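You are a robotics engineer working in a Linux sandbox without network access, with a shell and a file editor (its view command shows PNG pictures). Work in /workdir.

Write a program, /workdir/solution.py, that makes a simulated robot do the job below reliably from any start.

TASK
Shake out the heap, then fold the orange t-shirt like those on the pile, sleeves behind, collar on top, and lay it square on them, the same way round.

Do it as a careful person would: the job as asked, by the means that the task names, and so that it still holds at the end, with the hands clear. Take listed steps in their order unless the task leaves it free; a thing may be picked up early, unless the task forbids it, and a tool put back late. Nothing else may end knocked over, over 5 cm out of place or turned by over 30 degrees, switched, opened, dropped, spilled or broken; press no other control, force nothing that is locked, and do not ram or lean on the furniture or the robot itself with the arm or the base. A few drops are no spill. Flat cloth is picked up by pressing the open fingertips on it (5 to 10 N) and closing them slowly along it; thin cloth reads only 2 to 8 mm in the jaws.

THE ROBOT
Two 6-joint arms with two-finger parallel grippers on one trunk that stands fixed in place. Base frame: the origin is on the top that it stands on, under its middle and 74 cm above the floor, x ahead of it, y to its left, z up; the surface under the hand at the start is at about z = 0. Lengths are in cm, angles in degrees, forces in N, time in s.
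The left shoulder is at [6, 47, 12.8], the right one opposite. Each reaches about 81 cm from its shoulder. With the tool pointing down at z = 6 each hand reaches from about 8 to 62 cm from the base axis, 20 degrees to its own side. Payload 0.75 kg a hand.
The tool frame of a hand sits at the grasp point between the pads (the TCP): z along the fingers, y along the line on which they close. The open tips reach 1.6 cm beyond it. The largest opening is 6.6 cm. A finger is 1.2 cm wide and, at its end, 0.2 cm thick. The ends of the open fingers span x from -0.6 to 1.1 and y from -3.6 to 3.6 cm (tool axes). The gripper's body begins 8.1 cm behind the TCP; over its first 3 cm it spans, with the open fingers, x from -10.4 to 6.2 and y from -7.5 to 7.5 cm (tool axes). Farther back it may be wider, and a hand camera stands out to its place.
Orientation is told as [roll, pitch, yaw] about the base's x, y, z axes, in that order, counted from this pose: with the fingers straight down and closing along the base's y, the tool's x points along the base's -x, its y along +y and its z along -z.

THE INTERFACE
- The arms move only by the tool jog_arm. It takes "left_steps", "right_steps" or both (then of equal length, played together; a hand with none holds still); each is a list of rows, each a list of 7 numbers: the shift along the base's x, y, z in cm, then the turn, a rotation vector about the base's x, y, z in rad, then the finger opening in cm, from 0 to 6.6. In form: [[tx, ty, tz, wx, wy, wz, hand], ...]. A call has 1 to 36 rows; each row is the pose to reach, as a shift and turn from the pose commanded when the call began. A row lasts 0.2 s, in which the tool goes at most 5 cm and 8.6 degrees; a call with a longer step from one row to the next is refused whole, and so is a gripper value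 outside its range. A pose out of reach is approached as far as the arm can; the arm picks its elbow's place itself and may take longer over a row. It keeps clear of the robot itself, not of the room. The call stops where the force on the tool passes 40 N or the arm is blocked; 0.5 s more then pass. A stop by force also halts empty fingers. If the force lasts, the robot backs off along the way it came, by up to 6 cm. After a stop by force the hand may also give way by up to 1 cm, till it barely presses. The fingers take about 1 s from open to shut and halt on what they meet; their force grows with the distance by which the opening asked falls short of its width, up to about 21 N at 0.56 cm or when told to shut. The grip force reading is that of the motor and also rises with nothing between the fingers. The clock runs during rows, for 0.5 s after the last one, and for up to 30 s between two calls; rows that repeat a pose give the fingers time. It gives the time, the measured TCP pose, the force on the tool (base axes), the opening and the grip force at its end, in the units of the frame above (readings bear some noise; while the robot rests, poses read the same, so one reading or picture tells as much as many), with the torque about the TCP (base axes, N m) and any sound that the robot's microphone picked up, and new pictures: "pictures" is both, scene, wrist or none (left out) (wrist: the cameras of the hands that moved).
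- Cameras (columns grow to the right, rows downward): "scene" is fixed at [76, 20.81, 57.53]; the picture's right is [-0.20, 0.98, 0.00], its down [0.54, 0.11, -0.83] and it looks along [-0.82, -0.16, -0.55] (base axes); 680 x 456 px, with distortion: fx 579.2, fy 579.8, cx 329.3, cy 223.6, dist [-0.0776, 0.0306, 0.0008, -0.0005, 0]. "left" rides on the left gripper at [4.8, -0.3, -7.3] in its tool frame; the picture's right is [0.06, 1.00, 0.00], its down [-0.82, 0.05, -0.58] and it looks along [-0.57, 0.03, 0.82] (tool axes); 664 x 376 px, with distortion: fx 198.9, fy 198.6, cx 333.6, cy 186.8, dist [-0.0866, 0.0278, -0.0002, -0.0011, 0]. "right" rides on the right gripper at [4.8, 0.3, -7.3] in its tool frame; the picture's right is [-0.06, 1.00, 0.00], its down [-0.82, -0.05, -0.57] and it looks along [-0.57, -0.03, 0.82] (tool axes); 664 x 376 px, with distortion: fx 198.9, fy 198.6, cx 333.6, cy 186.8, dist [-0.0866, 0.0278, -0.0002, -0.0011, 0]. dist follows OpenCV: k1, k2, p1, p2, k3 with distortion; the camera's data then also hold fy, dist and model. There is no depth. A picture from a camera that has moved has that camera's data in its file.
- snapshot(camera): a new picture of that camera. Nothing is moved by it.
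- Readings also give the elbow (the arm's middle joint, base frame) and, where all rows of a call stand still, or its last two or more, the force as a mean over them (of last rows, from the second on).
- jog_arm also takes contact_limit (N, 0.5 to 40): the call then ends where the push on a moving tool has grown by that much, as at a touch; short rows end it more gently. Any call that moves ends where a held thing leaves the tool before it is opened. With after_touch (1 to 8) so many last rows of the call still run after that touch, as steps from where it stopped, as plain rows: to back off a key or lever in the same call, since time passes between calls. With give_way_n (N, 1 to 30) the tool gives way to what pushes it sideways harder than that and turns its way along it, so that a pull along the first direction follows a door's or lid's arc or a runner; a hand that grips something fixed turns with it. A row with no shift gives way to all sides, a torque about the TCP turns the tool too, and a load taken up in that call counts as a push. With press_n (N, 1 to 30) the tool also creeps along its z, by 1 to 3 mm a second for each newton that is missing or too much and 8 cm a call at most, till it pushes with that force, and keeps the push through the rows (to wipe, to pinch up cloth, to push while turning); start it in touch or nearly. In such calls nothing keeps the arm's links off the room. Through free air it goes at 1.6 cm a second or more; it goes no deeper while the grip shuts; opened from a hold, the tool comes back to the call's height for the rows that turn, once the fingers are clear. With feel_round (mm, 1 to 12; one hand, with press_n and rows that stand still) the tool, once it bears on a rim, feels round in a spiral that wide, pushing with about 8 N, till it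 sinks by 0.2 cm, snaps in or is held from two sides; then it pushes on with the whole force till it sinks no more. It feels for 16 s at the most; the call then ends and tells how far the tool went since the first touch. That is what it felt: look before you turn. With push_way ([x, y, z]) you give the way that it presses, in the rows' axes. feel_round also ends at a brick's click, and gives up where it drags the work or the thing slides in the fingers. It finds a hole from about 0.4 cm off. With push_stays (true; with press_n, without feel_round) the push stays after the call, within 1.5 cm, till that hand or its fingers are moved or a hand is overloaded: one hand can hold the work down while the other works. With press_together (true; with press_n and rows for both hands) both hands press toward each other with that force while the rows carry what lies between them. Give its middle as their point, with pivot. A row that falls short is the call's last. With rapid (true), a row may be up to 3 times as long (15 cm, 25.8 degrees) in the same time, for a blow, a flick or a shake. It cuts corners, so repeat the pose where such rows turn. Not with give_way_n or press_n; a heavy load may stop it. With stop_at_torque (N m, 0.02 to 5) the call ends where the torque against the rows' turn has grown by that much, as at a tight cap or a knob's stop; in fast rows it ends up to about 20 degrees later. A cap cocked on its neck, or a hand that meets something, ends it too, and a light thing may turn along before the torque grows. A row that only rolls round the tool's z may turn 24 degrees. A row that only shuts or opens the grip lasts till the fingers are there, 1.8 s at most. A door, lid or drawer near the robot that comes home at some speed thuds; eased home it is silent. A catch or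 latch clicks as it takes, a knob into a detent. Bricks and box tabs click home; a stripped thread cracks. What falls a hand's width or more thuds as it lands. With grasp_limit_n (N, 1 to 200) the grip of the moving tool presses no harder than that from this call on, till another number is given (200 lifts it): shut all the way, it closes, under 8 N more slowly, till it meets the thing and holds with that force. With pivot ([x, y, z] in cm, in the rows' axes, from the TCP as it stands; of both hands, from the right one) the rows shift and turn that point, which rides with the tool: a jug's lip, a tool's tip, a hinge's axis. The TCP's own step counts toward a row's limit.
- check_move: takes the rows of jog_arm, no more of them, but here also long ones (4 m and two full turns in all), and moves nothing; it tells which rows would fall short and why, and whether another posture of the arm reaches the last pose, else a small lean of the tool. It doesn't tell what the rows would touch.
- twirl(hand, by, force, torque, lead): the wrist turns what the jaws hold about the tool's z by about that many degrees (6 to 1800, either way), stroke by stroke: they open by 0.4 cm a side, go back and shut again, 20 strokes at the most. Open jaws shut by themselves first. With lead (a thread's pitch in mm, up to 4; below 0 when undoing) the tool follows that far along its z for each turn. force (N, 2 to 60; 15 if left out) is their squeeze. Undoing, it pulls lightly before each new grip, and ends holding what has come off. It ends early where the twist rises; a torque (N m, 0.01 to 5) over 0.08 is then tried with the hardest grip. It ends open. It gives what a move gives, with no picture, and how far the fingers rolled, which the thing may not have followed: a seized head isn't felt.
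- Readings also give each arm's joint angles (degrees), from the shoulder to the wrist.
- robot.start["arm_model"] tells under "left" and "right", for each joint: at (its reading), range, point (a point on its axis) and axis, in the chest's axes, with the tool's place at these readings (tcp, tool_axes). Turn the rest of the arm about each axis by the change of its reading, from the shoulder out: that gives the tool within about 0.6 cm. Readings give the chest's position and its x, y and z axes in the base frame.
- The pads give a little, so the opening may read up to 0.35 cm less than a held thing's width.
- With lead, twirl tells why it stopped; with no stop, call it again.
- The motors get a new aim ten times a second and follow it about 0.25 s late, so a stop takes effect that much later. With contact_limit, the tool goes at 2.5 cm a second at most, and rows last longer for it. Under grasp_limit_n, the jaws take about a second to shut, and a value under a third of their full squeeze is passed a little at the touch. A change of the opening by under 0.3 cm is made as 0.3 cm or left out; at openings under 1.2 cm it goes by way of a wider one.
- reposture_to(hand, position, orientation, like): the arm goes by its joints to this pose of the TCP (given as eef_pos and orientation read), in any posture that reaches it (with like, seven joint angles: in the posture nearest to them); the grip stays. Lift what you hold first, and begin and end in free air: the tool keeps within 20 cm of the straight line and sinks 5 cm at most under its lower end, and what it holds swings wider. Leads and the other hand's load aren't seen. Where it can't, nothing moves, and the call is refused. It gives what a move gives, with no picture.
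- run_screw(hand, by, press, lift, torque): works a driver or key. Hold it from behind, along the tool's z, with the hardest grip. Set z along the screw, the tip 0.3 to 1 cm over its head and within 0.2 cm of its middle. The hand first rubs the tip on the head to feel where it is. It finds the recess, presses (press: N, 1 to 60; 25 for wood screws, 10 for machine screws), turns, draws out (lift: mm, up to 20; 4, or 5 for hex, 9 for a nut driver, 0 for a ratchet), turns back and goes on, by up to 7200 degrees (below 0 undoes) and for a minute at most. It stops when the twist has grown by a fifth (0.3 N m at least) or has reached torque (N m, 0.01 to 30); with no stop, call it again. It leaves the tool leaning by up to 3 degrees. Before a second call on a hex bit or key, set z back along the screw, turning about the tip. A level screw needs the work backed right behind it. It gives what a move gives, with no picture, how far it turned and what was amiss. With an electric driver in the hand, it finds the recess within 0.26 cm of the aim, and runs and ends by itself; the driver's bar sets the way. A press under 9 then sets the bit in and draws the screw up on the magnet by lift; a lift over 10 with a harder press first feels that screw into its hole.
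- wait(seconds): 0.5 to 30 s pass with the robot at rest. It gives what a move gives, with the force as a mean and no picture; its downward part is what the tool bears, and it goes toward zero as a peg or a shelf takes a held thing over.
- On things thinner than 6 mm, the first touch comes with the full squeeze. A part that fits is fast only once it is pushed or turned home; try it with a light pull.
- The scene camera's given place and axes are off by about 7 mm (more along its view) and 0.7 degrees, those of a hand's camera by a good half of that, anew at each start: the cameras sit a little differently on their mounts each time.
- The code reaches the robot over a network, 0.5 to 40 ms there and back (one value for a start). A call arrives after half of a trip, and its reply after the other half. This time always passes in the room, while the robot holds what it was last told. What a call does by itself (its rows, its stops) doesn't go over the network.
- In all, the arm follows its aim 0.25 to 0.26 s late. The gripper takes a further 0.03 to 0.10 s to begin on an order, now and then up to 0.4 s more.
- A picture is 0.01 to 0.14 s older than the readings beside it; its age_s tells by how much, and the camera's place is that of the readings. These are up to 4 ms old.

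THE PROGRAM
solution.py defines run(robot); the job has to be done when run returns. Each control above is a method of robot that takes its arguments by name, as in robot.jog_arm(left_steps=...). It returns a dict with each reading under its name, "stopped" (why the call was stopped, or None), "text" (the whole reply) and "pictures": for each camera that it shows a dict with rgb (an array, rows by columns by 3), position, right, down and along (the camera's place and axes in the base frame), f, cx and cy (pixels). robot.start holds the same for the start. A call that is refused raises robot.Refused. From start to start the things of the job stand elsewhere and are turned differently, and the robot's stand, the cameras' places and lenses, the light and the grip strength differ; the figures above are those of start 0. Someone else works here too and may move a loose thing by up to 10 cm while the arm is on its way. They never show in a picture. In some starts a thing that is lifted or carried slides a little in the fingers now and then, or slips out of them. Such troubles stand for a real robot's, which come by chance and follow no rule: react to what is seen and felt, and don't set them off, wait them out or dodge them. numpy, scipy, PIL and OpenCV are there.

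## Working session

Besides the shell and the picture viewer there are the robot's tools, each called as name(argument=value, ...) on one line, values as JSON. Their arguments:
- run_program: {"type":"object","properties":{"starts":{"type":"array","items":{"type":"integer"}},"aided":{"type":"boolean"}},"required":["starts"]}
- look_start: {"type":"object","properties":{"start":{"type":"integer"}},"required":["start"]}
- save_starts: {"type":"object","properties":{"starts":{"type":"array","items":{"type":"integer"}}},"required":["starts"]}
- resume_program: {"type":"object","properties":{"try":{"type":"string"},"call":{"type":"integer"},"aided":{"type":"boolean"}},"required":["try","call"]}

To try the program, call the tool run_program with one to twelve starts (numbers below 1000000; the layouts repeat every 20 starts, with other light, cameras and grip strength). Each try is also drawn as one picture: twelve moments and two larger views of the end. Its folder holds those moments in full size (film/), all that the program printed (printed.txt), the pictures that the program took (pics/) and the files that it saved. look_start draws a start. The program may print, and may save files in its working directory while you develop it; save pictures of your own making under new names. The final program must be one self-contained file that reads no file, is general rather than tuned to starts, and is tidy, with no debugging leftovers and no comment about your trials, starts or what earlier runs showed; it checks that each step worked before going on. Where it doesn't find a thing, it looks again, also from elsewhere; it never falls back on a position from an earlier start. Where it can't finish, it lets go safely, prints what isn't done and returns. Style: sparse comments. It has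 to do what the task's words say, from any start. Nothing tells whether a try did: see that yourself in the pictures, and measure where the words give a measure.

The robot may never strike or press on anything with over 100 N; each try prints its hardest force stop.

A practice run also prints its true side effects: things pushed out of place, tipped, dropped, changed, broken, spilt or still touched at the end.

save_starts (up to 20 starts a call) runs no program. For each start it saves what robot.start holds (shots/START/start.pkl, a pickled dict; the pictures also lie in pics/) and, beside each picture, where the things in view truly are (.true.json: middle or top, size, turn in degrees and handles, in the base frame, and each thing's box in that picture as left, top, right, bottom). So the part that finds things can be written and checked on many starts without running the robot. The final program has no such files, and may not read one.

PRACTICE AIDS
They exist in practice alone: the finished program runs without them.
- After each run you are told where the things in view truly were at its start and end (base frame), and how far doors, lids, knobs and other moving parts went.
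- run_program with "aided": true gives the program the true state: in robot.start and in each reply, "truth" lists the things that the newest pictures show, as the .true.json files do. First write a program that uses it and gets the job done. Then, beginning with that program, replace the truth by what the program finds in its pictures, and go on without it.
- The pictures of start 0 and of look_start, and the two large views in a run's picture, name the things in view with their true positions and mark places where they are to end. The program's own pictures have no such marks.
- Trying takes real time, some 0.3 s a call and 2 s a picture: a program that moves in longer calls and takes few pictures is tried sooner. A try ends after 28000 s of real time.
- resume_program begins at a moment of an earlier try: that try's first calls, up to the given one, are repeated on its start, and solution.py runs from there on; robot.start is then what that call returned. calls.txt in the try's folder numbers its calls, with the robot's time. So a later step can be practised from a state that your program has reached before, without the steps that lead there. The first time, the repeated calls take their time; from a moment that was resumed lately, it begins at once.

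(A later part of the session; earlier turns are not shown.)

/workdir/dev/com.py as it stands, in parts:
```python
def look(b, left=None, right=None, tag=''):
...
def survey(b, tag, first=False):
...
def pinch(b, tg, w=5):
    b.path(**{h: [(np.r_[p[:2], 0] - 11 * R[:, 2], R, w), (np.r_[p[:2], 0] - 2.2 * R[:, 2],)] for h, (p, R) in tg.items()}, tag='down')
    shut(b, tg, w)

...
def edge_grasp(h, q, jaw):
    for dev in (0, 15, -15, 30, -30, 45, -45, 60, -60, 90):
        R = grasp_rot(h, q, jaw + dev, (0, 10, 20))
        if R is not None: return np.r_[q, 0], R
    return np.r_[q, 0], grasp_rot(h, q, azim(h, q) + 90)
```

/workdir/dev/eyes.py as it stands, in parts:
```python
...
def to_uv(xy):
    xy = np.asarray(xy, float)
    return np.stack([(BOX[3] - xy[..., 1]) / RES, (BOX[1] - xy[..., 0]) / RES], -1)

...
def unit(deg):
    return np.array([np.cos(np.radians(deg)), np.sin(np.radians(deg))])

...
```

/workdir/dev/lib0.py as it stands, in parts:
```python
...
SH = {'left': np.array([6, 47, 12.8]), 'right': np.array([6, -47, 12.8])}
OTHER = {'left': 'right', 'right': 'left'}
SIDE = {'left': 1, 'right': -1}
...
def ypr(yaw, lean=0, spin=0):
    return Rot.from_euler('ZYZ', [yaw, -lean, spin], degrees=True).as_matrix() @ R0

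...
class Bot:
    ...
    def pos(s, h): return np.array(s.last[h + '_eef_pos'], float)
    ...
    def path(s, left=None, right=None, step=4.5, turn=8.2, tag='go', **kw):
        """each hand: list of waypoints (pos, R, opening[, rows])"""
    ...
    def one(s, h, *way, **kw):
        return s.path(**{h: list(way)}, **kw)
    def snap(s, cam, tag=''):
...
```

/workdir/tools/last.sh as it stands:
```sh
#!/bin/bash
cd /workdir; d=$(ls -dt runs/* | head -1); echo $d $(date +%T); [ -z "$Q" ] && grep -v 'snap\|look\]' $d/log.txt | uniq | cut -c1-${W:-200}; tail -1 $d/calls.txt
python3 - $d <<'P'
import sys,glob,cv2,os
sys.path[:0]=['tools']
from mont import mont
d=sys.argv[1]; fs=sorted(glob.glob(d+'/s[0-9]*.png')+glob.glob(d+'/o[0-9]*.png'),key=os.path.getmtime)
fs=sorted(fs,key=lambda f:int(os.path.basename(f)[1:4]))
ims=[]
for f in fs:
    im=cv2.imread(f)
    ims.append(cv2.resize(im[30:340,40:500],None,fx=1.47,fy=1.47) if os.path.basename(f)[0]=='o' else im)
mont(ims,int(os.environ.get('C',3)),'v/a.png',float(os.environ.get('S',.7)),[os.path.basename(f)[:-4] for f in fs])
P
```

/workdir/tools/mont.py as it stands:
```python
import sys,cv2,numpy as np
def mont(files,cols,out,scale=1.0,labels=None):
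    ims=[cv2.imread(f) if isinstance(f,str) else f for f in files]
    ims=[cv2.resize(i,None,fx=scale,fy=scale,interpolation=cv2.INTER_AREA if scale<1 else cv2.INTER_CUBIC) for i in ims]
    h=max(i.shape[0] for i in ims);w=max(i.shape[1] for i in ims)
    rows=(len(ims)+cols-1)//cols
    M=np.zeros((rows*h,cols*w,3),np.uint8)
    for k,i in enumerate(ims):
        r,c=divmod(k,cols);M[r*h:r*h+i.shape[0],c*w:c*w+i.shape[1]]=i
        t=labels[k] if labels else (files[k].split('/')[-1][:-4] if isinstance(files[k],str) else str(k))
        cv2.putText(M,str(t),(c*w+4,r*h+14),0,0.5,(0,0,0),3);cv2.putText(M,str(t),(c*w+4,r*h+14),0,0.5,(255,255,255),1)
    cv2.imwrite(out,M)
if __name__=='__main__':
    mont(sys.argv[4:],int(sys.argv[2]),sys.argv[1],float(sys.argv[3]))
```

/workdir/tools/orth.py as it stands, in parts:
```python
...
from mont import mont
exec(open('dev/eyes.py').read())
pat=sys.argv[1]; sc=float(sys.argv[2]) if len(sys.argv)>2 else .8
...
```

View /workdir/v/a.png

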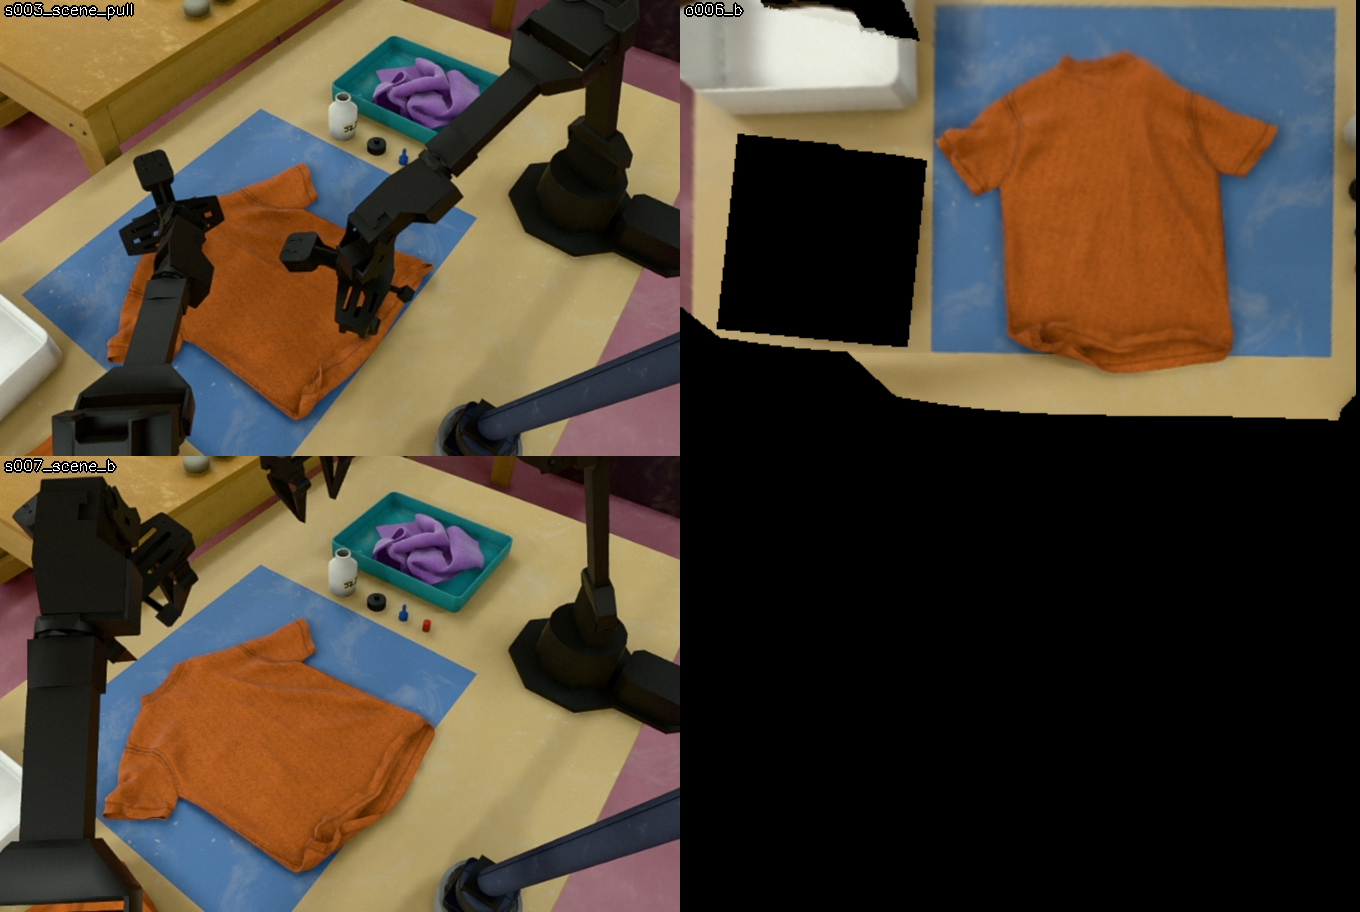

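```bash
cd /workdir
cat > tools/grid.py <<'E'
import sys,cv2,numpy as np
exec(open('dev/eyes.py').read())
def gridded(f,c,ang,half=27,k=16):
    im=cv2.imread(f); n=int(2*half*k)
    a,b=np.meshgrid(half-np.arange(n)/k,half-np.arange(n)/k,indexing='ij')
    P=np.array(c)+a[...,None]*unit(ang)+b[...,None]*unit(ang+90)
    uv=to_uv(P).astype(np.float32); o=cv2.remap(im,uv[...,0],uv[...,1],cv2.INTER_CUBIC)
    g=o.copy()
    for t in range(-25,26,5):
        p=int((half-t)*k); cv2.line(g,(p,0),(p,n),(255,255,255),1); cv2.line(g,(0,p),(n,p),(255,255,255),1)
        cv2.putText(o,str(t),(p+2,12),0,.4,(0,0,0),1); cv2.putText(o,str(t),(2,p-2),0,.4,(0,0,0),1)
    return cv2.addWeighted(o,.75,g,.25,0)
if __name__=='__main__':
    cv2.imwrite('v/a.png',gridded(sys.argv[1],[float(x) for x in sys.argv[2:4]],float(sys.argv[4])))
E
python tools/grid.py runs/011_start3/o006_b.png 38 -4.7 3
```

```text
(no output)
```

View /workdir/v/a.png

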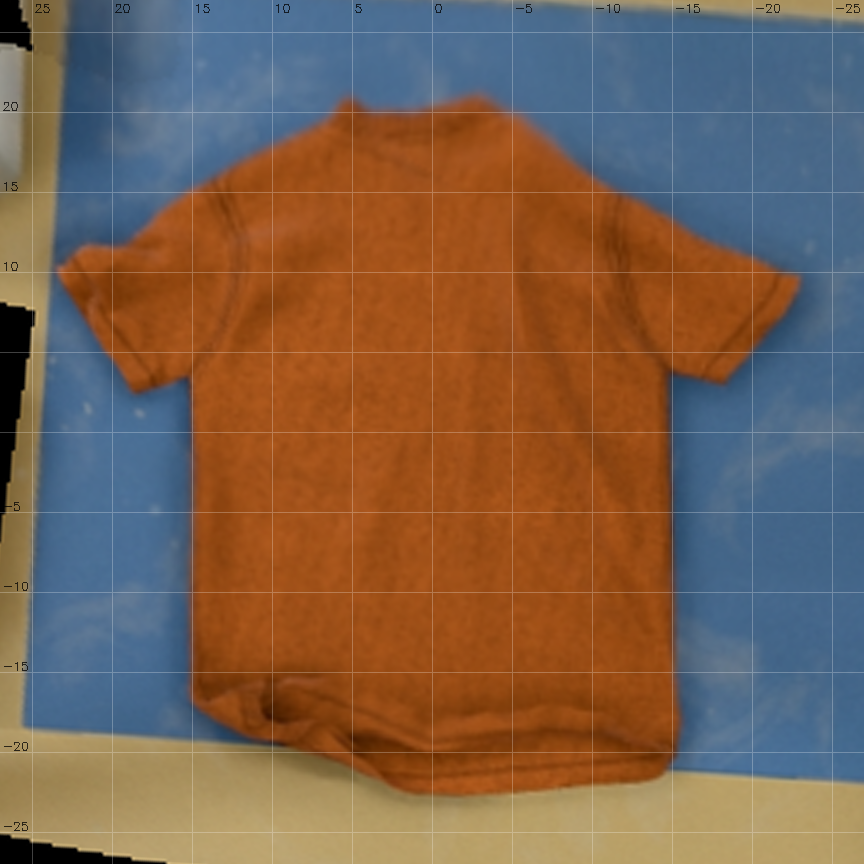

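```bash
cd /workdir && cat >> dev/com.py <<'E'
def preset(b):
    b.mat = np.array([41.79, -7.565, 47.87, 54.9, -0.012]); b.pile = dict(centre=np.array([32.7, 32.8]), angle=-6, length=22.9, width=18.9, height=4.2)

def arc(p, q, n=8, rise=0.85, z0=1.0, z1=2.5):
    r = np.linalg.norm(q - p) / 2
    return [np.r_[(p + q) / 2 + (p - q) / 2 * np.cos(t), z0 + (z1 - z0) * t / np.pi + rise * r * np.sin(t)] for t in np.linspace(0, np.pi, n + 1)[1:]]
E
cat > dev/e8.py <<'E'
def run(robot):
    b = Bot(robot); preset(b)
    c, ang = np.array([38, -4.7]), 3
    at = lambda a, s: c + a * unit(ang) + s * unit(ang + 90)
    for near in ('left', 'right'):
        far = OTHER[near]; k = SIDE[near]
        pts = {near: (7.0, 19.3), far: (-15, 13.4)}
        b.path(**{h: [(np.r_[at(a, k * s), 22], edge_grasp(h, at(a, k * s), ang + 90)[1], 5)] for h, (a, s) in pts.items()})
        pinch(b, {h: edge_grasp(h, at(a, k * s), ang + 90) for h, (a, s) in pts.items()}, 4)
        b.snap('scene', 'pinch')
        b.path(**{h: [(p, None, 0) for p in arc(at(a, k * s), at(a, k * (18.2 - s)), z0=3, z1=4)] for h, (a, s) in pts.items()})
        b.snap('scene', 'over')
        b.path(**{h: [(None, None, 2.5, 2), (b.pos(h) + [0, -k * 1.5, 1],), (b.pos(h) + [0, -k * 2, 16],)] for h in SH}, tag='release')
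        m, t = survey(b, near)
E
cat dev/lib0.py dev/vis.py dev/eyes.py dev/com.py dev/e8.py > solution.py
```

```text
(no output)
```

resume_program(try="011_start3", call=64, aided=true)

```text
start 3: the program ran to its end; ended at 229 s after 18 calls; force stops 0; side effects: none; picture: runs/012_start3/film.png
truly, at the start (base frame, cm): orange t-shirt middle [28.8, -0.8, 3.2], its own corners (two of the hem, then the upper outer ends) [[29.7, 2.5, 0.1], [31.0, -3.3, 0.2], [30.9, -12.8, 0.1], [23.6, 3.8, 0.1]], the middle of its top edge [29.8, -2.5, 5.5], 19% lying open; folded orange t-shirt middle [32.7, 32.8, 3.1], turned -96.0 degrees; folded orange t-shirt middle [32.5, 31.4, 1.0], turned -99.0 degrees; nozzle cap middle [30.2, -38.8, 1.0], turned -90.0 degrees; trailer nozzle middle [35.0, -38.8, 1.7], turned -90.0 degrees; trailer lid middle [40.8, -38.8, 1.3], turned -90.0 degrees; slip trailer bottle middle [48.5, -38.8, 4.2], turned -90.0 degrees; shirt basket middle [61.6, 35.9, 3.0], turned -87.0 degrees
truly, at the end (base frame, cm): orange t-shirt middle [37.6, -5.7, 1.1], its own corners (two of the hem, then the upper outer ends) [[19.6, -13.8, 1.1], [18.1, -4.1, 2.4], [45.5, -3.8, 1.7], [45.6, -7.1, 5.0]], the middle of its top edge [57.2, -3.4, 0.2], 43% lying open; slip trailer bottle middle [48.5, -38.8, 4.2], turned -90.0 degrees; trailer lid middle [40.8, -38.8, 1.3], turned -90.0 degrees; trailer nozzle middle [35.0, -38.8, 1.7], turned -90.0 degrees; nozzle cap middle [30.2, -38.8, 1.0], turned -90.0 degrees; folded orange t-shirt middle [32.7, 32.8, 3.1], turned -96.0 degrees; folded orange t-shirt middle [32.5, 31.4, 1.0], turned -99.0 degrees; purple towel middle [40.4, -55.8, 2.4], its own corners [[32.3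, -57.5, 0.7], [42.9, -48.2, 0.8], [54.0, -58.1, 0.7], [34.3, -66.0, 1.0]], 30% lying open; teal tray middle [42.0, -56.5, 2.0], turned 0.0 degrees
```

```bash
cd /workdir && C=3 S=.75 tools/last.sh
```

```text
runs/012_start3 10:59:41
#1 [go] t=184.4 real=1  l [44.0, 14.8, 21.72] [-0.3, 0.3, 2.9] F[3.6, -2.9, 1.8] w 5.02/0.0 | r [21.99, 7.92, 21.93] [11.5, -4.4, 3.0] F[-2.5, -9.3, -3.4] w 5.15/0.0
#2 [down] t=185.9 real=3  l [43.86, 15.33, 2.75] [0.2, -0.3, 2.7] F[0.8, -0.2, 2.3] w 3.96/0.0 | r [22.5, 7.79, 2.56] [1.0, -0.4, 2.9] F[0.5, 0.2, 2.1] w 4.05/0.2
#3 [pinch] t=198.4 real=42  l [44.03, 15.37, 1.81] [0.0, -0.6, 2.9] F[-1.7, 1.5, 8.0] w 0.64/2.8 | r [22.54, 7.98, 1.61] [1.6, -0.7, 2.9] F[0.9, 2.9, 8.6] w 0.62/2.8
   TRUTH {'centre': [38.3, -4.1, 0.4], 'top_z': 2.4, 'own_corners': [[18.1, -20.1, 1.0], [19.5, 5.8, 1.8], [46.2, 18.2, 0.7], [48.9, -25.3, 0.1]], 'lies_open': 0.89, 'neck': [58.1, -2.5, 0.2]}
#5 [go] t=200.8 real=52  l [44.56, -5.28, 3.39] [-14.9, -10.2, 4.2] F[0.0, -0.8, 2.2] w 0.29/22.3 | r [22.74, -1.04, 2.68] [-0.3, -0.2, 2.8] F[3.1, 8.7, -0.1] w 0.33/22.5
   TRUTH {'centre': [38.3, -7.7, 0.7], 'top_z': 3.7, 'own_corners': [[18.1, -20.1, 1.0], [18.6, -3.3, 2.6], [46.3, -3.0, 1.9], [48.9, -25.3, 0.1]], 'lies_open': 0.65, 'neck': [57.9, -2.3, 0.2]}
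#7 [release] t=207.8 real=74  l [45.08, -7.7, 16.58] [-27.7, -17.6, 7.5] F[1.1, -1.5, -2.5] w 2.49/0.0 | r [22.81, -2.72, 18.39] [-0.6, 0.4, 2.9] F[-0.1, 0.9, -2.5] w 2.46/0.1
      > left hand out of reach, approached as far as the arm can: row 8 (row 8: joint 5 at its end (1 is at the shoulder); short by 2.1 cm and 2.0 degrees)
SURVEY left area 947.5200000000002 {'top_z': 4.1, 'own_corners': [[18.1, -20.1, 1.0], [18.4, -3.2, 2.4], [46.0, -3.5, 2.0], [48.9, -25.3, 0.1]], 'lies_open': 0.65, 'neck': [57.9, -2.3, 0.2]}
#10 [go] t=214.8 real=83  l [23.43, -18.86, 21.68] [-0.7, -41.7, -75.7] F[-3.3, 13.2, -3.9] w 4.91/0.1 | r [46.1, -23.64, 22.26] [0.4, -0.5, 3.3] F[-2.8, -0.7, 0.0] w 5.15/0.1
#11 [down] t=216.3 real=86  l [23.5, -17.33, 1.7] [-0.4, -29.7, -74.4] F[-2.4, 10.1, 0.9] w 3.96/0.1 | r [46.04, -23.73, 2.14] [0.1, 0.0, 2.7] F[0.4, 0.0, 2.5] w 3.96/0.0
#12 [pinch] t=219.6 real=99  l [23.75, -18.95, 1.52] [-0.1, -31.6, -75.0] F[-2.8, 11.6, 7.5] w 0.33/22.0 | r [45.94, -23.26, 1.8] [0.3, -0.3, 3.4] F[-2.6, -0.1, 9.8] w 0.26/21.9
   TRUTH {'centre': [37.9, -8.7, 0.7], 'top_z': 4.1, 'own_corners': [[20.0, -21.8, 1.1], [18.2, -4.8, 2.4], [45.3, -4.1, 2.0], [48.6, -25.9, 0.1]], 'lies_open': 0.64, 'neck': [57.3, -3.0, 0.2]}
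#14 [go] t=222.1 real=109  l [23.23, -9.91, 2.03] [-0.2, -29.5, -74.9] F[3.4, -9.1, 0.5] w 0.33/21.6 | r [45.03, -3.82, 3.4] [-0.6, 0.7, 2.9] F[-6.5, -6.6, 1.0] w 0.26/21.9
   TRUTH {'centre': [37.6, -5.7, 1.0], 'top_z': 4.6, 'own_corners': [[20.4, -13.5, 0.7], [18.1, -4.5, 2.4], [45.4, -3.5, 1.4], [46.3, -7.4, 4.2]], 'lies_open': 0.43, 'neck': [57.2, -3.4, 0.2]}
#16 [release] t=224.7 real=119  l [23.32, -8.11, 17.3] [-0.5, -28.7, -74.6] F[0.3, -0.8, -2.9] w 2.51/0.1 | r [45.23, -1.6, 17.42] [11.2, -10.7, 1.7] F[10.1, 10.1, 3.7] w 2.46/0.0
      > left hand out of reach, approached as far as the arm can: row 10 (row 10: joint 5 at its end (1 is at the shoulder); short by 1.7 cm and 7.0 degrees)
SURVEY right area 613.6000000000001 {'top_z': 5.2, 'own_corners': [[19.6, -13.8, 1.1], [18.1, -4.1, 2.4], [45.5, -3.8, 1.7], [45.6, -7.1, 5.0]], 'lies_open': 0.43, 'neck': [57.2, -3.4, 0.2]}
82 228.7 s jog_arm
```

View /workdir/v/a.png

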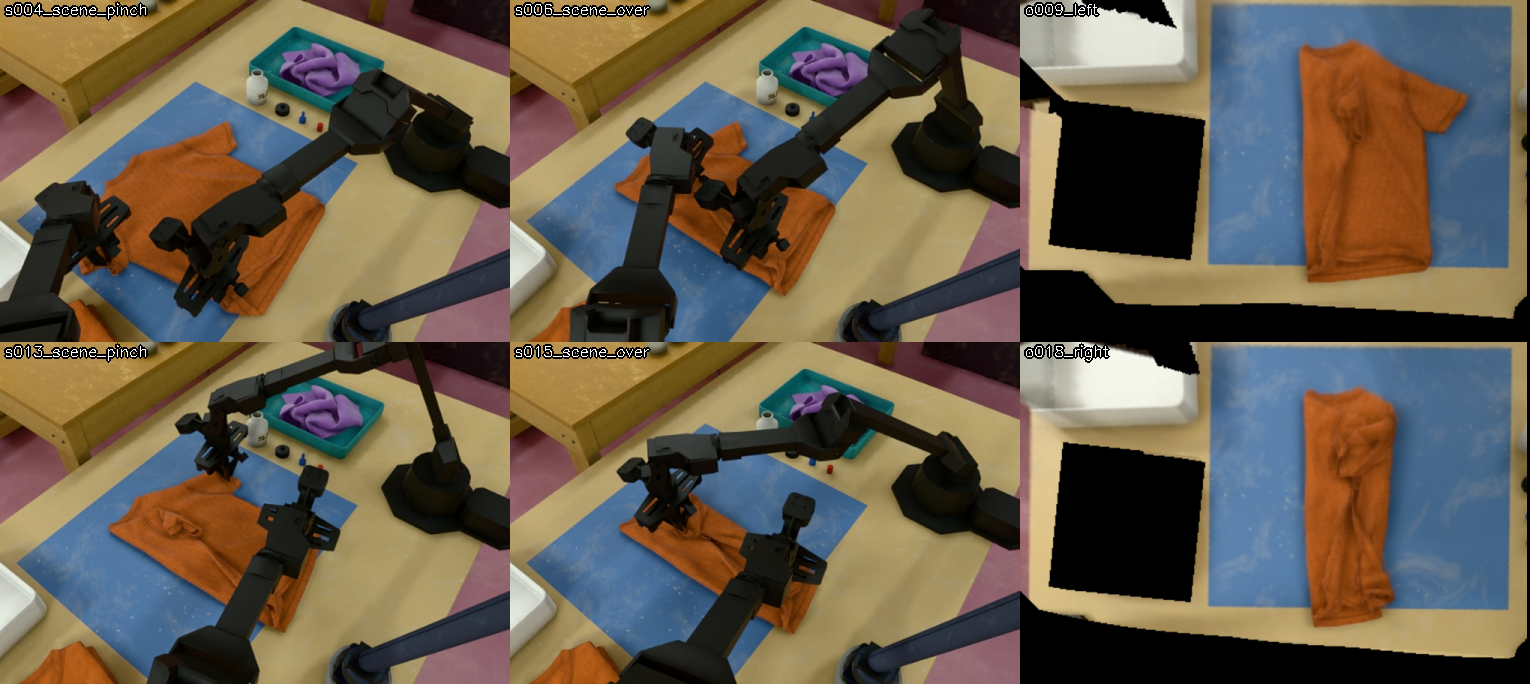

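```bash
cd /workdir && cat > dev/e8.py <<'E'
def run(robot):
    b = Bot(robot); preset(b)
    P = {'left': np.array([19.0, 0.0]), 'right': np.array([20.5, -12.0])}
    Q = {'left': np.array([54.5, 1.2]), 'right': np.array([53.5, -10.8])}
    R = {h: ypr(-90 * SIDE[h], 33) for h in SH}
    b.path(**{h: [(np.r_[P[h], 0] - 20 * R[h][:, 2], R[h], 4.5)] for h in SH})
    pinch(b, {h: (np.r_[P[h], 0], R[h]) for h in SH}, 4.5)
    b.snap('scene', 'pinch')
    way = {h: [(p, ypr(-(90 - 2.5 * i) * SIDE[h], 33), 0) for i, p in enumerate(arc(P[h], Q[h], n=12, rise=0.8, z0=3, z1=5))] for h in SH}
    b.path(**{h: w[:6] for h, w in way.items()})
    b.snap('scene', 'mid')
    b.path(**{h: w[6:] for h, w in way.items()})
    b.snap('scene', 'over')
    b.path(**{h: [(None, None, 2.5, 2), (b.pos(h) + [1.5, 0, 1],), (b.pos(h) + [0, SIDE[h] * 6, 14],)] for h in SH}, tag='release')
    m, t = survey(b, 'half')
    b.snap('scene', 'end')
E
cat dev/lib0.py dev/vis.py dev/eyes.py dev/com.py dev/e8.py > solution.py
```

```text
(no output)
```

resume_program(try="012_start3", call=82, aided=true)

```text
start 3: the program ran to its end; ended at 253 s after 12 calls; force stops 0; side effects: none; picture: runs/013_start3/film.png
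truly, at the start (base frame, cm): orange t-shirt middle [28.8, -0.8, 3.2], its own corners (two of the hem, then the upper outer ends) [[29.7, 2.5, 0.1], [31.0, -3.3, 0.2], [30.9, -12.8, 0.1], [23.6, 3.8, 0.1]], the middle of its top edge [29.8, -2.5, 5.5], 19% lying open; folded orange t-shirt middle [32.7, 32.8, 3.1], turned -96.0 degrees; folded orange t-shirt middle [32.5, 31.4, 1.0], turned -99.0 degrees; nozzle cap middle [30.2, -38.8, 1.0], turned -90.0 degrees; trailer nozzle middle [35.0, -38.8, 1.7], turned -90.0 degrees; trailer lid middle [40.8, -38.8, 1.3], turned -90.0 degrees; slip trailer bottle middle [48.5, -38.8, 4.2], turned -90.0 degrees; shirt basket middle [61.6, 35.9, 3.0], turned -87.0 degrees
truly, at the end (base frame, cm): orange t-shirt middle [46.9, -5.5, 1.9], its own corners (two of the hem, then the upper outer ends) [[56.6, -10.5, 2.1], [58.1, -2.2, 1.0], [45.9, -3.9, 1.5], [47.7, -7.0, 3.8]], the middle of its top edge [57.2, -3.4, 0.2], 23% lying open; slip trailer bottle middle [48.5, -38.8, 4.2], turned -90.0 degrees; trailer lid middle [40.8, -38.8, 1.3], turned -90.0 degrees; trailer nozzle middle [35.0, -38.8, 1.7], turned -90.0 degrees; nozzle cap middle [30.2, -38.8, 1.0], turned -90.0 degrees; folded orange t-shirt middle [32.7, 32.8, 3.1], turned -96.0 degrees; folded orange t-shirt middle [32.5, 31.4, 1.0], turned -99.0 degrees; purple towel middle [40.4, -55.8, 2.4], its own corners [[32.3, -57.5, 0.7], [42.9, -48.2, 0.8], [54.0, -58.1, 0.7], [34.3, -66.0, 1.0]], 30% lying open
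```

```bash
cd /workdir && C=3 S=.75 tools/last.sh
```

```text
runs/013_start3 11:04:04
#1 [go] t=232.2 real=2  l [19.11, 10.81, 16.8] [-2.0, -32.5, -90.0] F[2.4, -3.7, -0.5] w 4.38/0.0 | r [20.55, -23.05, 16.96] [0.9, -32.9, 89.9] F[2.7, 3.3, 0.5] w 4.51/0.0
#2 [down] t=233.7 real=4  l [18.65, 2.21, 1.97] [0.2, -32.9, -90.5] F[-1.7, 3.6, 1.6] w 4.38/0.0 | r [20.13, -13.6, 2.03] [0.2, -33.0, 90.4] F[-1.4, -3.3, 1.9] w 4.51/0.0
#3 [pinch] t=237.1 real=15  l [18.57, 1.49, 1.59] [0.3, -33.4, -90.5] F[-2.4, 5.1, 6.1] w 0.22/17.4 | r [20.72, -12.94, 1.88] [-0.4, -33.7, 89.6] F[1.1, -3.0, 6.9] w 0.33/18.5
   TRUTH {'centre': [37.6, -5.8, 1.1], 'top_z': 5.2, 'own_corners': [[20.3, -13.5, 1.3], [18.3, -4.7, 2.5], [45.5, -3.8, 1.7], [45.6, -7.1, 5.0]], 'lies_open': 0.42, 'neck': [57.2, -3.4, 0.2]}
#5 [go] t=239.4 real=24  l [37.01, 0.47, 17.53] [0.0, -32.4, -77.3] F[-5.6, 6.7, -2.5] w 0.22/17.0 | r [36.39, -11.51, 16.62] [0.4, -32.2, 78.2] F[-4.4, -3.8, -1.8] w 0.33/18.7
   TRUTH {'centre': [41.5, -5.7, 4.2], 'top_z': 18.1, 'own_corners': [[36.2, -12.3, 15.7], [39.0, -5.9, 15.9], [45.5, -3.8, 1.7], [45.6, -7.2, 5.0]], 'lies_open': 0.27, 'neck': [57.2, -3.4, 0.2]}
#7 [go] t=241.3 real=32  l [54.31, 0.85, 5.53] [0.2, -33.3, -62.9] F[0.4, -0.6, 2.9] w 0.22/17.0 | r [53.69, -10.59, 4.94] [-0.4, -33.1, 63.1] F[0.5, 0.4, 1.8] w 0.33/18.6
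   TRUTH {'centre': [46.8, -5.4, 2.0], 'top_z': 8.9, 'own_corners': [[53.3, -11.0, 4.0], [57.9, -2.5, 1.2], [46.0, -3.9, 1.5], [47.9, -7.0, 3.6]], 'lies_open': 0.22, 'neck': [57.2, -3.4, 0.2]}
#9 [release] t=248.5 real=55  l [54.64, 6.77, 17.04] [-0.9, -31.6, -61.7] F[0.4, -0.4, -2.8] w 2.55/0.0 | r [53.8, -16.56, 16.87] [1.2, -31.8, 61.7] F[1.2, 0.8, -2.5] w 2.53/0.1
      > left hand out of reach, approached as far as the arm can: row 9 (row 9: joint 5 at its end (1 is at the shoulder); short by 3.3 cm and 6.0 degrees)
SURVEY half area 326.00000000000006 {'top_z': 7.8, 'own_corners': [[56.6, -10.5, 2.1], [58.1, -2.2, 1.0], [45.9, -3.9, 1.5], [47.7, -7.0, 3.8]], 'lies_open': 0.23, 'neck': [57.2, -3.4, 0.2]}
   TRUTH {'centre': [46.9, -5.5, 1.9], 'top_z': 7.8, 'own_corners': [[56.6, -10.5, 2.1], [58.1, -2.2, 1.0], [45.9, -3.9, 1.5], [47.7, -7.0, 3.8]], 'lies_open': 0.23, 'neck': [57.2, -3.4, 0.2]}
94 252.7 s snapshot
```

View /workdir/v/a.png

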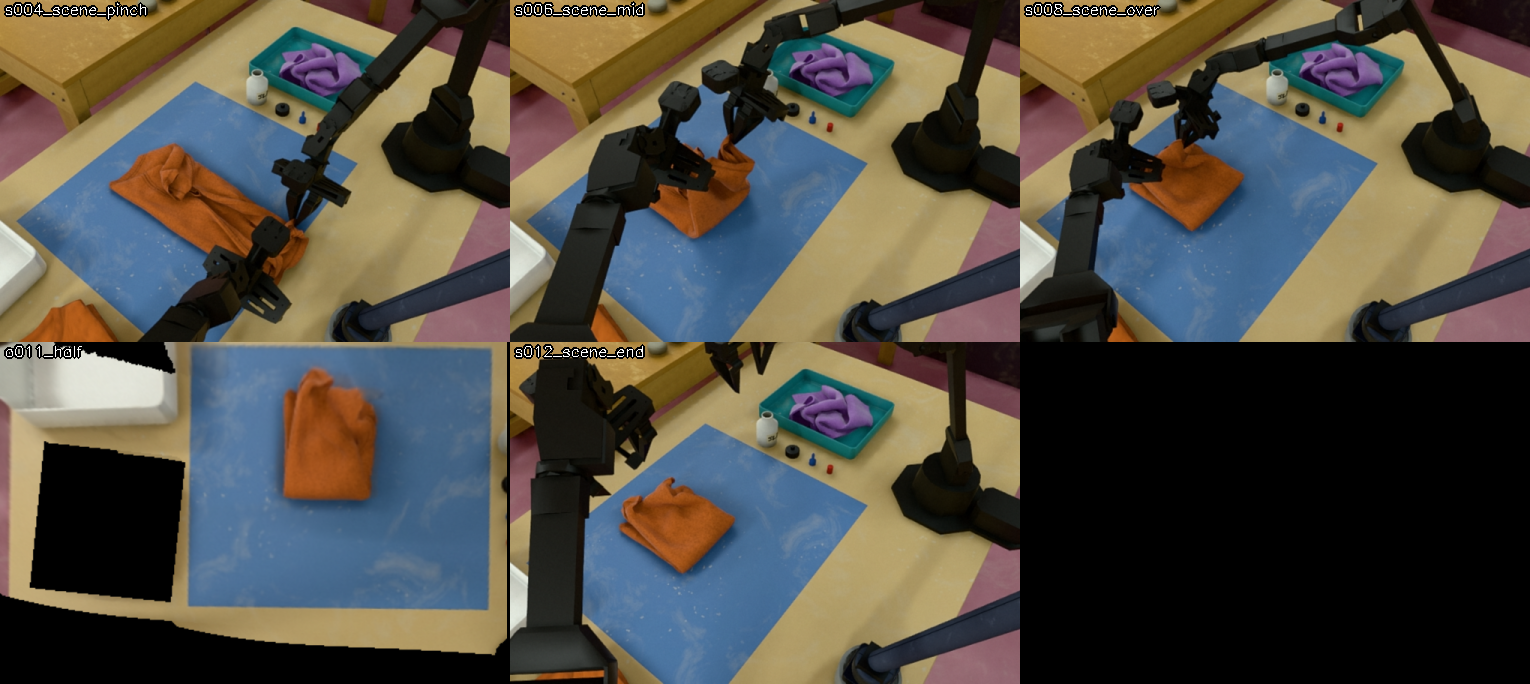

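```bash
cd /workdir && cat > dev/e8.py <<'E'
def run(robot):
    b = Bot(robot); preset(b)
    h = 'left'
    q = np.array([38.8, -5.3]); R = ypr(-90, 15)
    b.path(left=[(np.r_[q, 20], R, 6.6)], right=[([25, -35, 30], ypr(0))])
    pinch(b, {h: (np.r_[q, 1.0], R)}, 6.6)
    b.snap('scene', 'pinch')
    b.one(h, ([42, -3, 14], None), ([40, 5, 30], ypr(-90, 10)))
    b.snap('scene', 'up')
    b.one(h, ([42, 22, 31], ypr(0)), ([44, 31.6, 31], ypr(84)))
    b.snap('scene', 'spun')
    c, d = b.pile['centre'], unit(b.pile['angle'])
    at = lambda a, z: np.r_[c + a * d, z]
    b.one(h, (at(14, 27), ypr(84)), (at(9, 22),), (at(0, 15),), (at(-9, 7.5),), step=3)
    b.snap('scene', 'laid')
    b.one(h, (None, None, 3.5, 2), (b.pos(h) + [-1.5, 0, 1],), (b.pos(h) + [0, 0, 16],), tag='release')
    vs = look(b, left=([24, 32, 30], ypr(0), 6.6))
    cv2.imwrite('s%03d_hand.png' % b.calls, vs[0].rgb[..., ::-1])
    b.snap('scene', 'end')
E
cat dev/lib0.py dev/vis.py dev/eyes.py dev/com.py dev/e8.py > solution.py
```

```text
(no output)
```

resume_program(try="013_start3", call=94, aided=true)

```text
start 3: the program ran to its end; ended at 276 s after 13 calls; force stops 0; side effects: none; picture: runs/014_start3/film.png
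truly, at the start (base frame, cm): orange t-shirt middle [28.8, -0.8, 3.2], its own corners (two of the hem, then the upper outer ends) [[29.7, 2.5, 0.1], [31.0, -3.3, 0.2], [30.9, -12.8, 0.1], [23.6, 3.8, 0.1]], the middle of its top edge [29.8, -2.5, 5.5], 19% lying open; folded orange t-shirt middle [32.7, 32.8, 3.1], turned -96.0 degrees; folded orange t-shirt middle [32.5, 31.4, 1.0], turned -99.0 degrees; nozzle cap middle [30.2, -38.8, 1.0], turned -90.0 degrees; trailer nozzle middle [35.0, -38.8, 1.7], turned -90.0 degrees; trailer lid middle [40.8, -38.8, 1.3], turned -90.0 degrees; slip trailer bottle middle [48.5, -38.8, 4.2], turned -90.0 degrees; shirt basket middle [61.6, 35.9, 3.0], turned -87.0 degrees
truly, at the end (base frame, cm): orange t-shirt middle [30.9, 32.0, 6.3], its own corners (two of the hem, then the upper outer ends) [[42.7, 36.1, 5.2], [38.6, 26.1, 5.7], [30.2, 30.3, 5.9], [31.9, 33.5, 5.3]], the middle of its top edge [41.2, 27.4, 6.1], 23% lying open; folded orange t-shirt middle [32.7, 32.8, 3.1], turned -96.0 degrees; nozzle cap middle [30.2, -38.8, 1.0], turned -90.0 degrees; folded orange t-shirt middle [32.5, 31.4, 1.0], turned -99.0 degrees; trailer nozzle middle [35.0, -38.8, 1.7], turned -90.0 degrees; trailer lid middle [40.8, -38.8, 1.3], turned -90.0 degrees; slip trailer bottle middle [48.5, -38.8, 4.2], turned -90.0 degrees; purple towel middle [40.4, -55.8, 2.4], its own corners [[32.3, -57.5, 0.7], [42.9, -48.2, 0.8], [54.0, -58.1, 0.7], [34.3, -66.0, 1.0]], 30% lying open; teal tray middle [42.0, -56.5, 2.0], turned 0.0 degrees
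```

```bash
cd /workdir && C=3 S=.75 tools/last.sh
```

```text
runs/014_start3 11:07:31
#1 [go] t=255.6 real=2  l [38.82, -5.34, 19.68] [4.2, -22.9, -91.7] F[0.9, -0.8, 1.3] w 6.6/0.0 | r [25.04, -34.76, 30.31] [0.6, -0.3, 0.1] F[3.8, 2.7, 2.4] w 6.58/0.0
#2 [down] t=257.1 real=4  l [38.44, -4.51, 2.41] [0.0, -15.1, -89.9] F[-4.8, 8.0, 2.0] w 6.6/0.0
#3 [pinch] t=260.8 real=22  l [39.12, -4.96, 2.15] [1.1, -16.1, -90.2] F[-4.4, 7.9, 7.6] w 0.68/12.6
   TRUTH {'centre': [45.4, -5.8, 1.7], 'top_z': 7.4, 'own_corners': [[55.2, -10.3, 2.2], [56.6, -1.9, 0.9], [44.5, -4.2, 1.3], [45.7, -7.4, 3.2]], 'lies_open': 0.22, 'neck': [55.8, -3.3, 0.2]}
#5 [go] t=262.8 real=30  l [39.61, 4.14, 27.51] [4.7, -16.4, -91.5] F[0.3, 0.6, -3.7] w 0.64/11.2
   TRUTH {'centre': [40.5, 3.8, 18.1], 'top_z': 28.3, 'own_corners': [[42.0, 0.1, 7.1], [43.8, 7.5, 6.8], [41.2, 5.3, 19.3], [42.6, 1.6, 18.2]], 'lies_open': 0.11, 'neck': [39.7, 7.3, 6.6]}
#7 [go] t=267.9 real=49  l [44.5, 31.86, 32.04] [3.7, -2.7, 82.7] F[9.7, -4.1, 5.6] w 0.48/22.1
   TRUTH {'centre': [44.6, 30.9, 21.9], 'top_z': 32.8, 'own_corners': [[44.7, 36.7, 9.8], [41.5, 27.8, 10.9], [42.8, 29.1, 23.2], [43.1, 33.0, 21.6]], 'lies_open': 0.11, 'neck': [46.1, 27.9, 11.1]}
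#9 [go] t=271.1 real=63  l [23.18, 34.11, 8.44] [-0.8, 0.3, 84.9] F[3.2, -2.6, -1.2] w 0.48/22.2
   TRUTH {'centre': [30.9, 32.0, 6.5], 'top_z': 10.9, 'own_corners': [[42.6, 36.1, 5.1], [38.5, 26.2, 5.9], [30.1, 30.3, 5.8], [31.9, 33.5, 5.3]], 'lies_open': 0.21, 'neck': [41.1, 27.4, 6.3]}
#11 [release] t=273.4 real=72  l [22.86, 34.15, 24.33] [-1.2, 0.5, 84.9] F[-2.2, 1.9, -2.4] w 3.5/0.1
   TRUTH {'centre': [30.9, 32.0, 6.3], 'top_z': 10.6, 'own_corners': [[42.7, 36.1, 5.2], [38.6, 26.1, 5.7], [30.2, 30.3, 5.9], [31.9, 33.5, 5.3]], 'lies_open': 0.23, 'neck': [41.2, 27.4, 6.1]}
107 276.2 s snapshot
```

View /workdir/v/a.png

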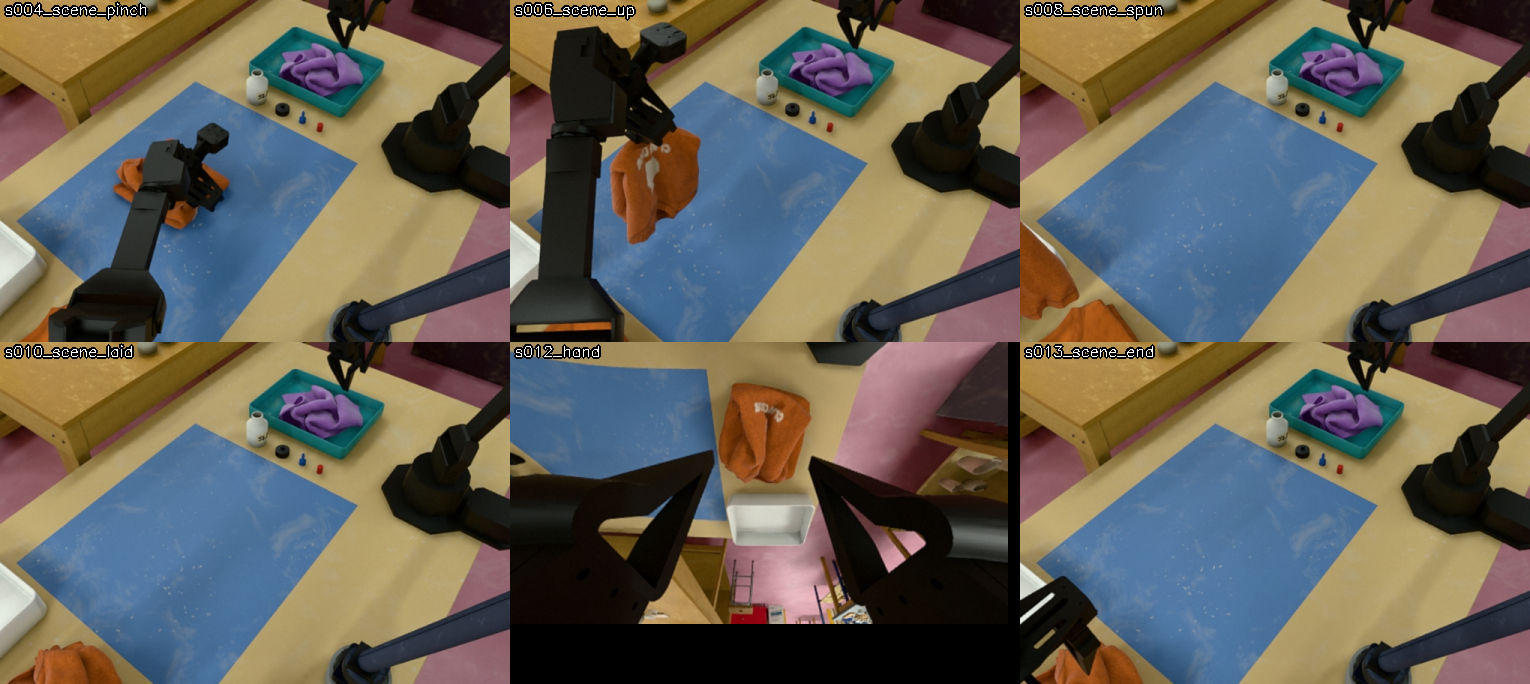

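```bash
cd /workdir && ls runs/014_start3/film && python - <<'E'
import sys,pickle,glob,cv2,numpy as np
sys.path[:0]=['tools']
from mont import mont
d='runs/014_start3/'
a=cv2.imread(d+'s006_scene_up.png')[130:350,90:310]
b=cv2.imread(d+'s012_hand.png')[40:210,255:425]
c=cv2.imread('runs/013_start3/s012_scene_end.png')[150:330,130:310]
mont([cv2.resize(x,(500,500),interpolation=cv2.INTER_CUBIC) for x in (c,a,b)],3,'v/a.png',1)
E
```

```text
00_227s.png
01_239s.png
02_252s.png
03_252s.png
04_253s.png
05_261s.png
06_263s.png
07_268s.png
08_271s.png
09_271s.png
10_276s.png
11_276s.png
```

View /workdir/v/a.png

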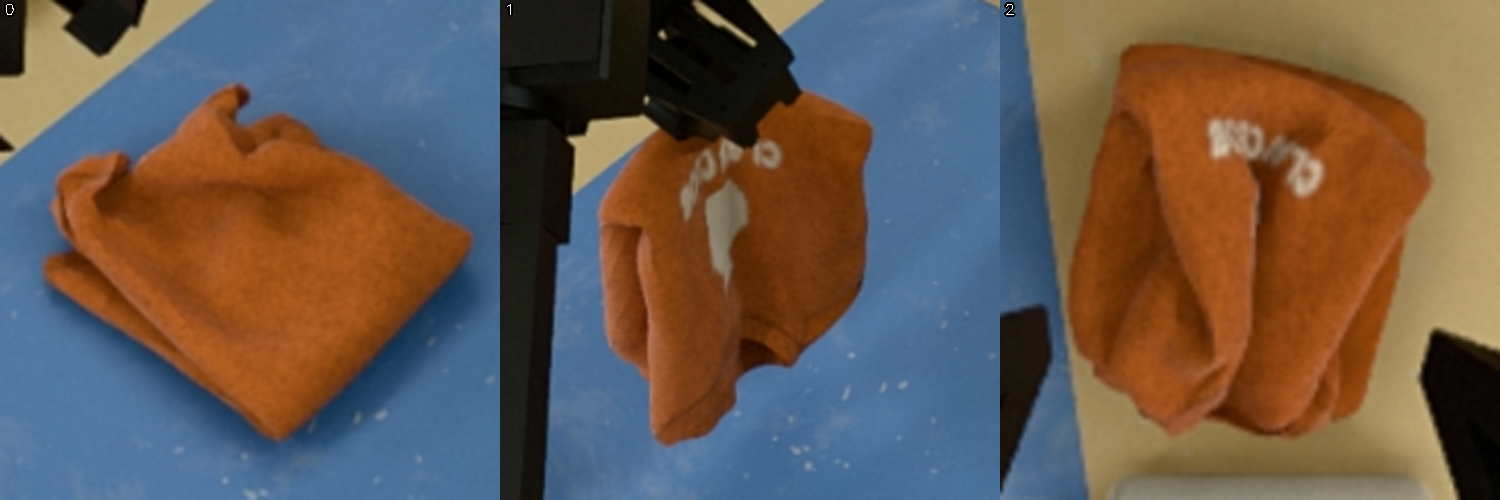

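View /workdir/runs/014_start3/film.png

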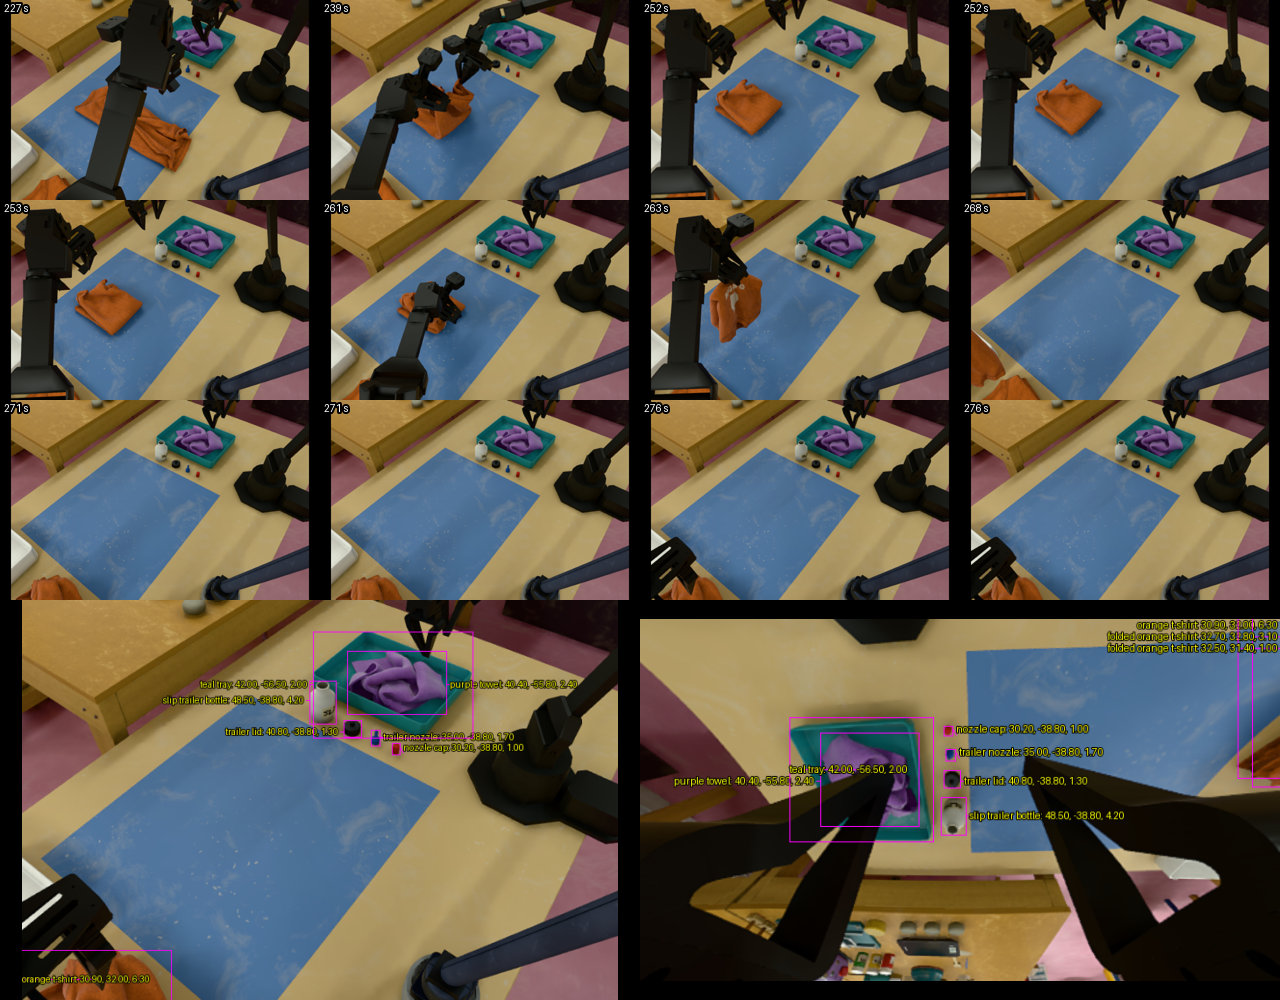

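```bash
cd /workdir
cat > dev/e8.py <<'E'
def run(robot):
    b = Bot(robot); preset(b)
    c, ang = np.array([38, -4.7]), 3
    at = lambda a, s: c + a * unit(ang) + s * unit(ang + 90)
    for a, w, lim, force in ((-2, 3, 4, 3), (-11, 3, 200, 3)):
        tg = {h: edge_grasp(h, at(a, SIDE[h] * (14.2 if h == 'left' else 12.5)), ang + 90) for h in SH}
        b.path(**{h: [(np.r_[p[:2], 0] - 11 * R[:, 2], R, w), (np.r_[p[:2], 0] - 2.0 * R[:, 2],)] for h, (p, R) in tg.items()}, tag='down')
        b.path(**{h: [(None, None, w, 2), (None, None, 0, 4)] for h in SH}, press_n=force, grasp_limit_n=lim, tag='pinch')
        b.path(**{h: [(b.pos(h) + [0, -SIDE[h] * 3, 9], None, 0)] for h in SH})
        b.snap('scene', 'lift')
        b.path(**{h: [(np.r_[tg[h][0][:2], 2.5], None, 0), (None, None, 2.5, 2), (np.r_[tg[h][0][:2], 3.5] + [0, SIDE[h] * 1.5, 0],), (np.r_[tg[h][0][:2], 14],)] for h in SH}, tag='release')
        m, t = survey(b, 'b')
        b.snap('scene', 'end')
E
cat dev/lib0.py dev/vis.py dev/eyes.py dev/com.py dev/e8.py > solution.py
```

```text
(no output)
```

resume_program(try="011_start3", call=64, aided=true)

```text
start 3: the program ran to its end; ended at 212 s after 16 calls; force stops 0; side effects: none; picture: runs/015_start3/film.png
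truly, at the start (base frame, cm): orange t-shirt middle [28.8, -0.8, 3.2], its own corners (two of the hem, then the upper outer ends) [[29.7, 2.5, 0.1], [31.0, -3.3, 0.2], [30.9, -12.8, 0.1], [23.6, 3.8, 0.1]], the middle of its top edge [29.8, -2.5, 5.5], 19% lying open; folded orange t-shirt middle [32.7, 32.8, 3.1], turned -96.0 degrees; folded orange t-shirt middle [32.5, 31.4, 1.0], turned -99.0 degrees; nozzle cap middle [30.2, -38.8, 1.0], turned -90.0 degrees; trailer nozzle middle [35.0, -38.8, 1.7], turned -90.0 degrees; trailer lid middle [40.8, -38.8, 1.3], turned -90.0 degrees; slip trailer bottle middle [48.5, -38.8, 4.2], turned -90.0 degrees; shirt basket middle [61.6, 35.9, 3.0], turned -87.0 degrees
truly, at the end (base frame, cm): orange t-shirt middle [37.8, -4.8, 0.7], its own corners (two of the hem, then the upper outer ends) [[20.3, -21.5, 0.6], [21.2, 4.8, 1.5], [39.8, 13.6, 1.4], [47.1, -25.3, 0.6]], the middle of its top edge [57.4, -2.6, 0.2], 80% lying open; slip trailer bottle middle [48.5, -38.8, 4.2], turned -90.0 degrees; trailer lid middle [40.8, -38.8, 1.3], turned -90.0 degrees; trailer nozzle middle [35.0, -38.8, 1.7], turned -90.0 degrees; nozzle cap middle [30.2, -38.8, 1.0], turned -90.0 degrees; folded orange t-shirt middle [32.7, 32.8, 3.1], turned -96.0 degrees; folded orange t-shirt middle [32.5, 31.4, 1.0], turned -99.0 degrees; purple towel middle [40.4, -55.8, 2.4], its own corners [[32.3, -57.5, 0.7], [42.9, -48.2, 0.8], [54.0, -58.1, 0.7], [34.3, -66.0, 1.0]], 30% lying open
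```

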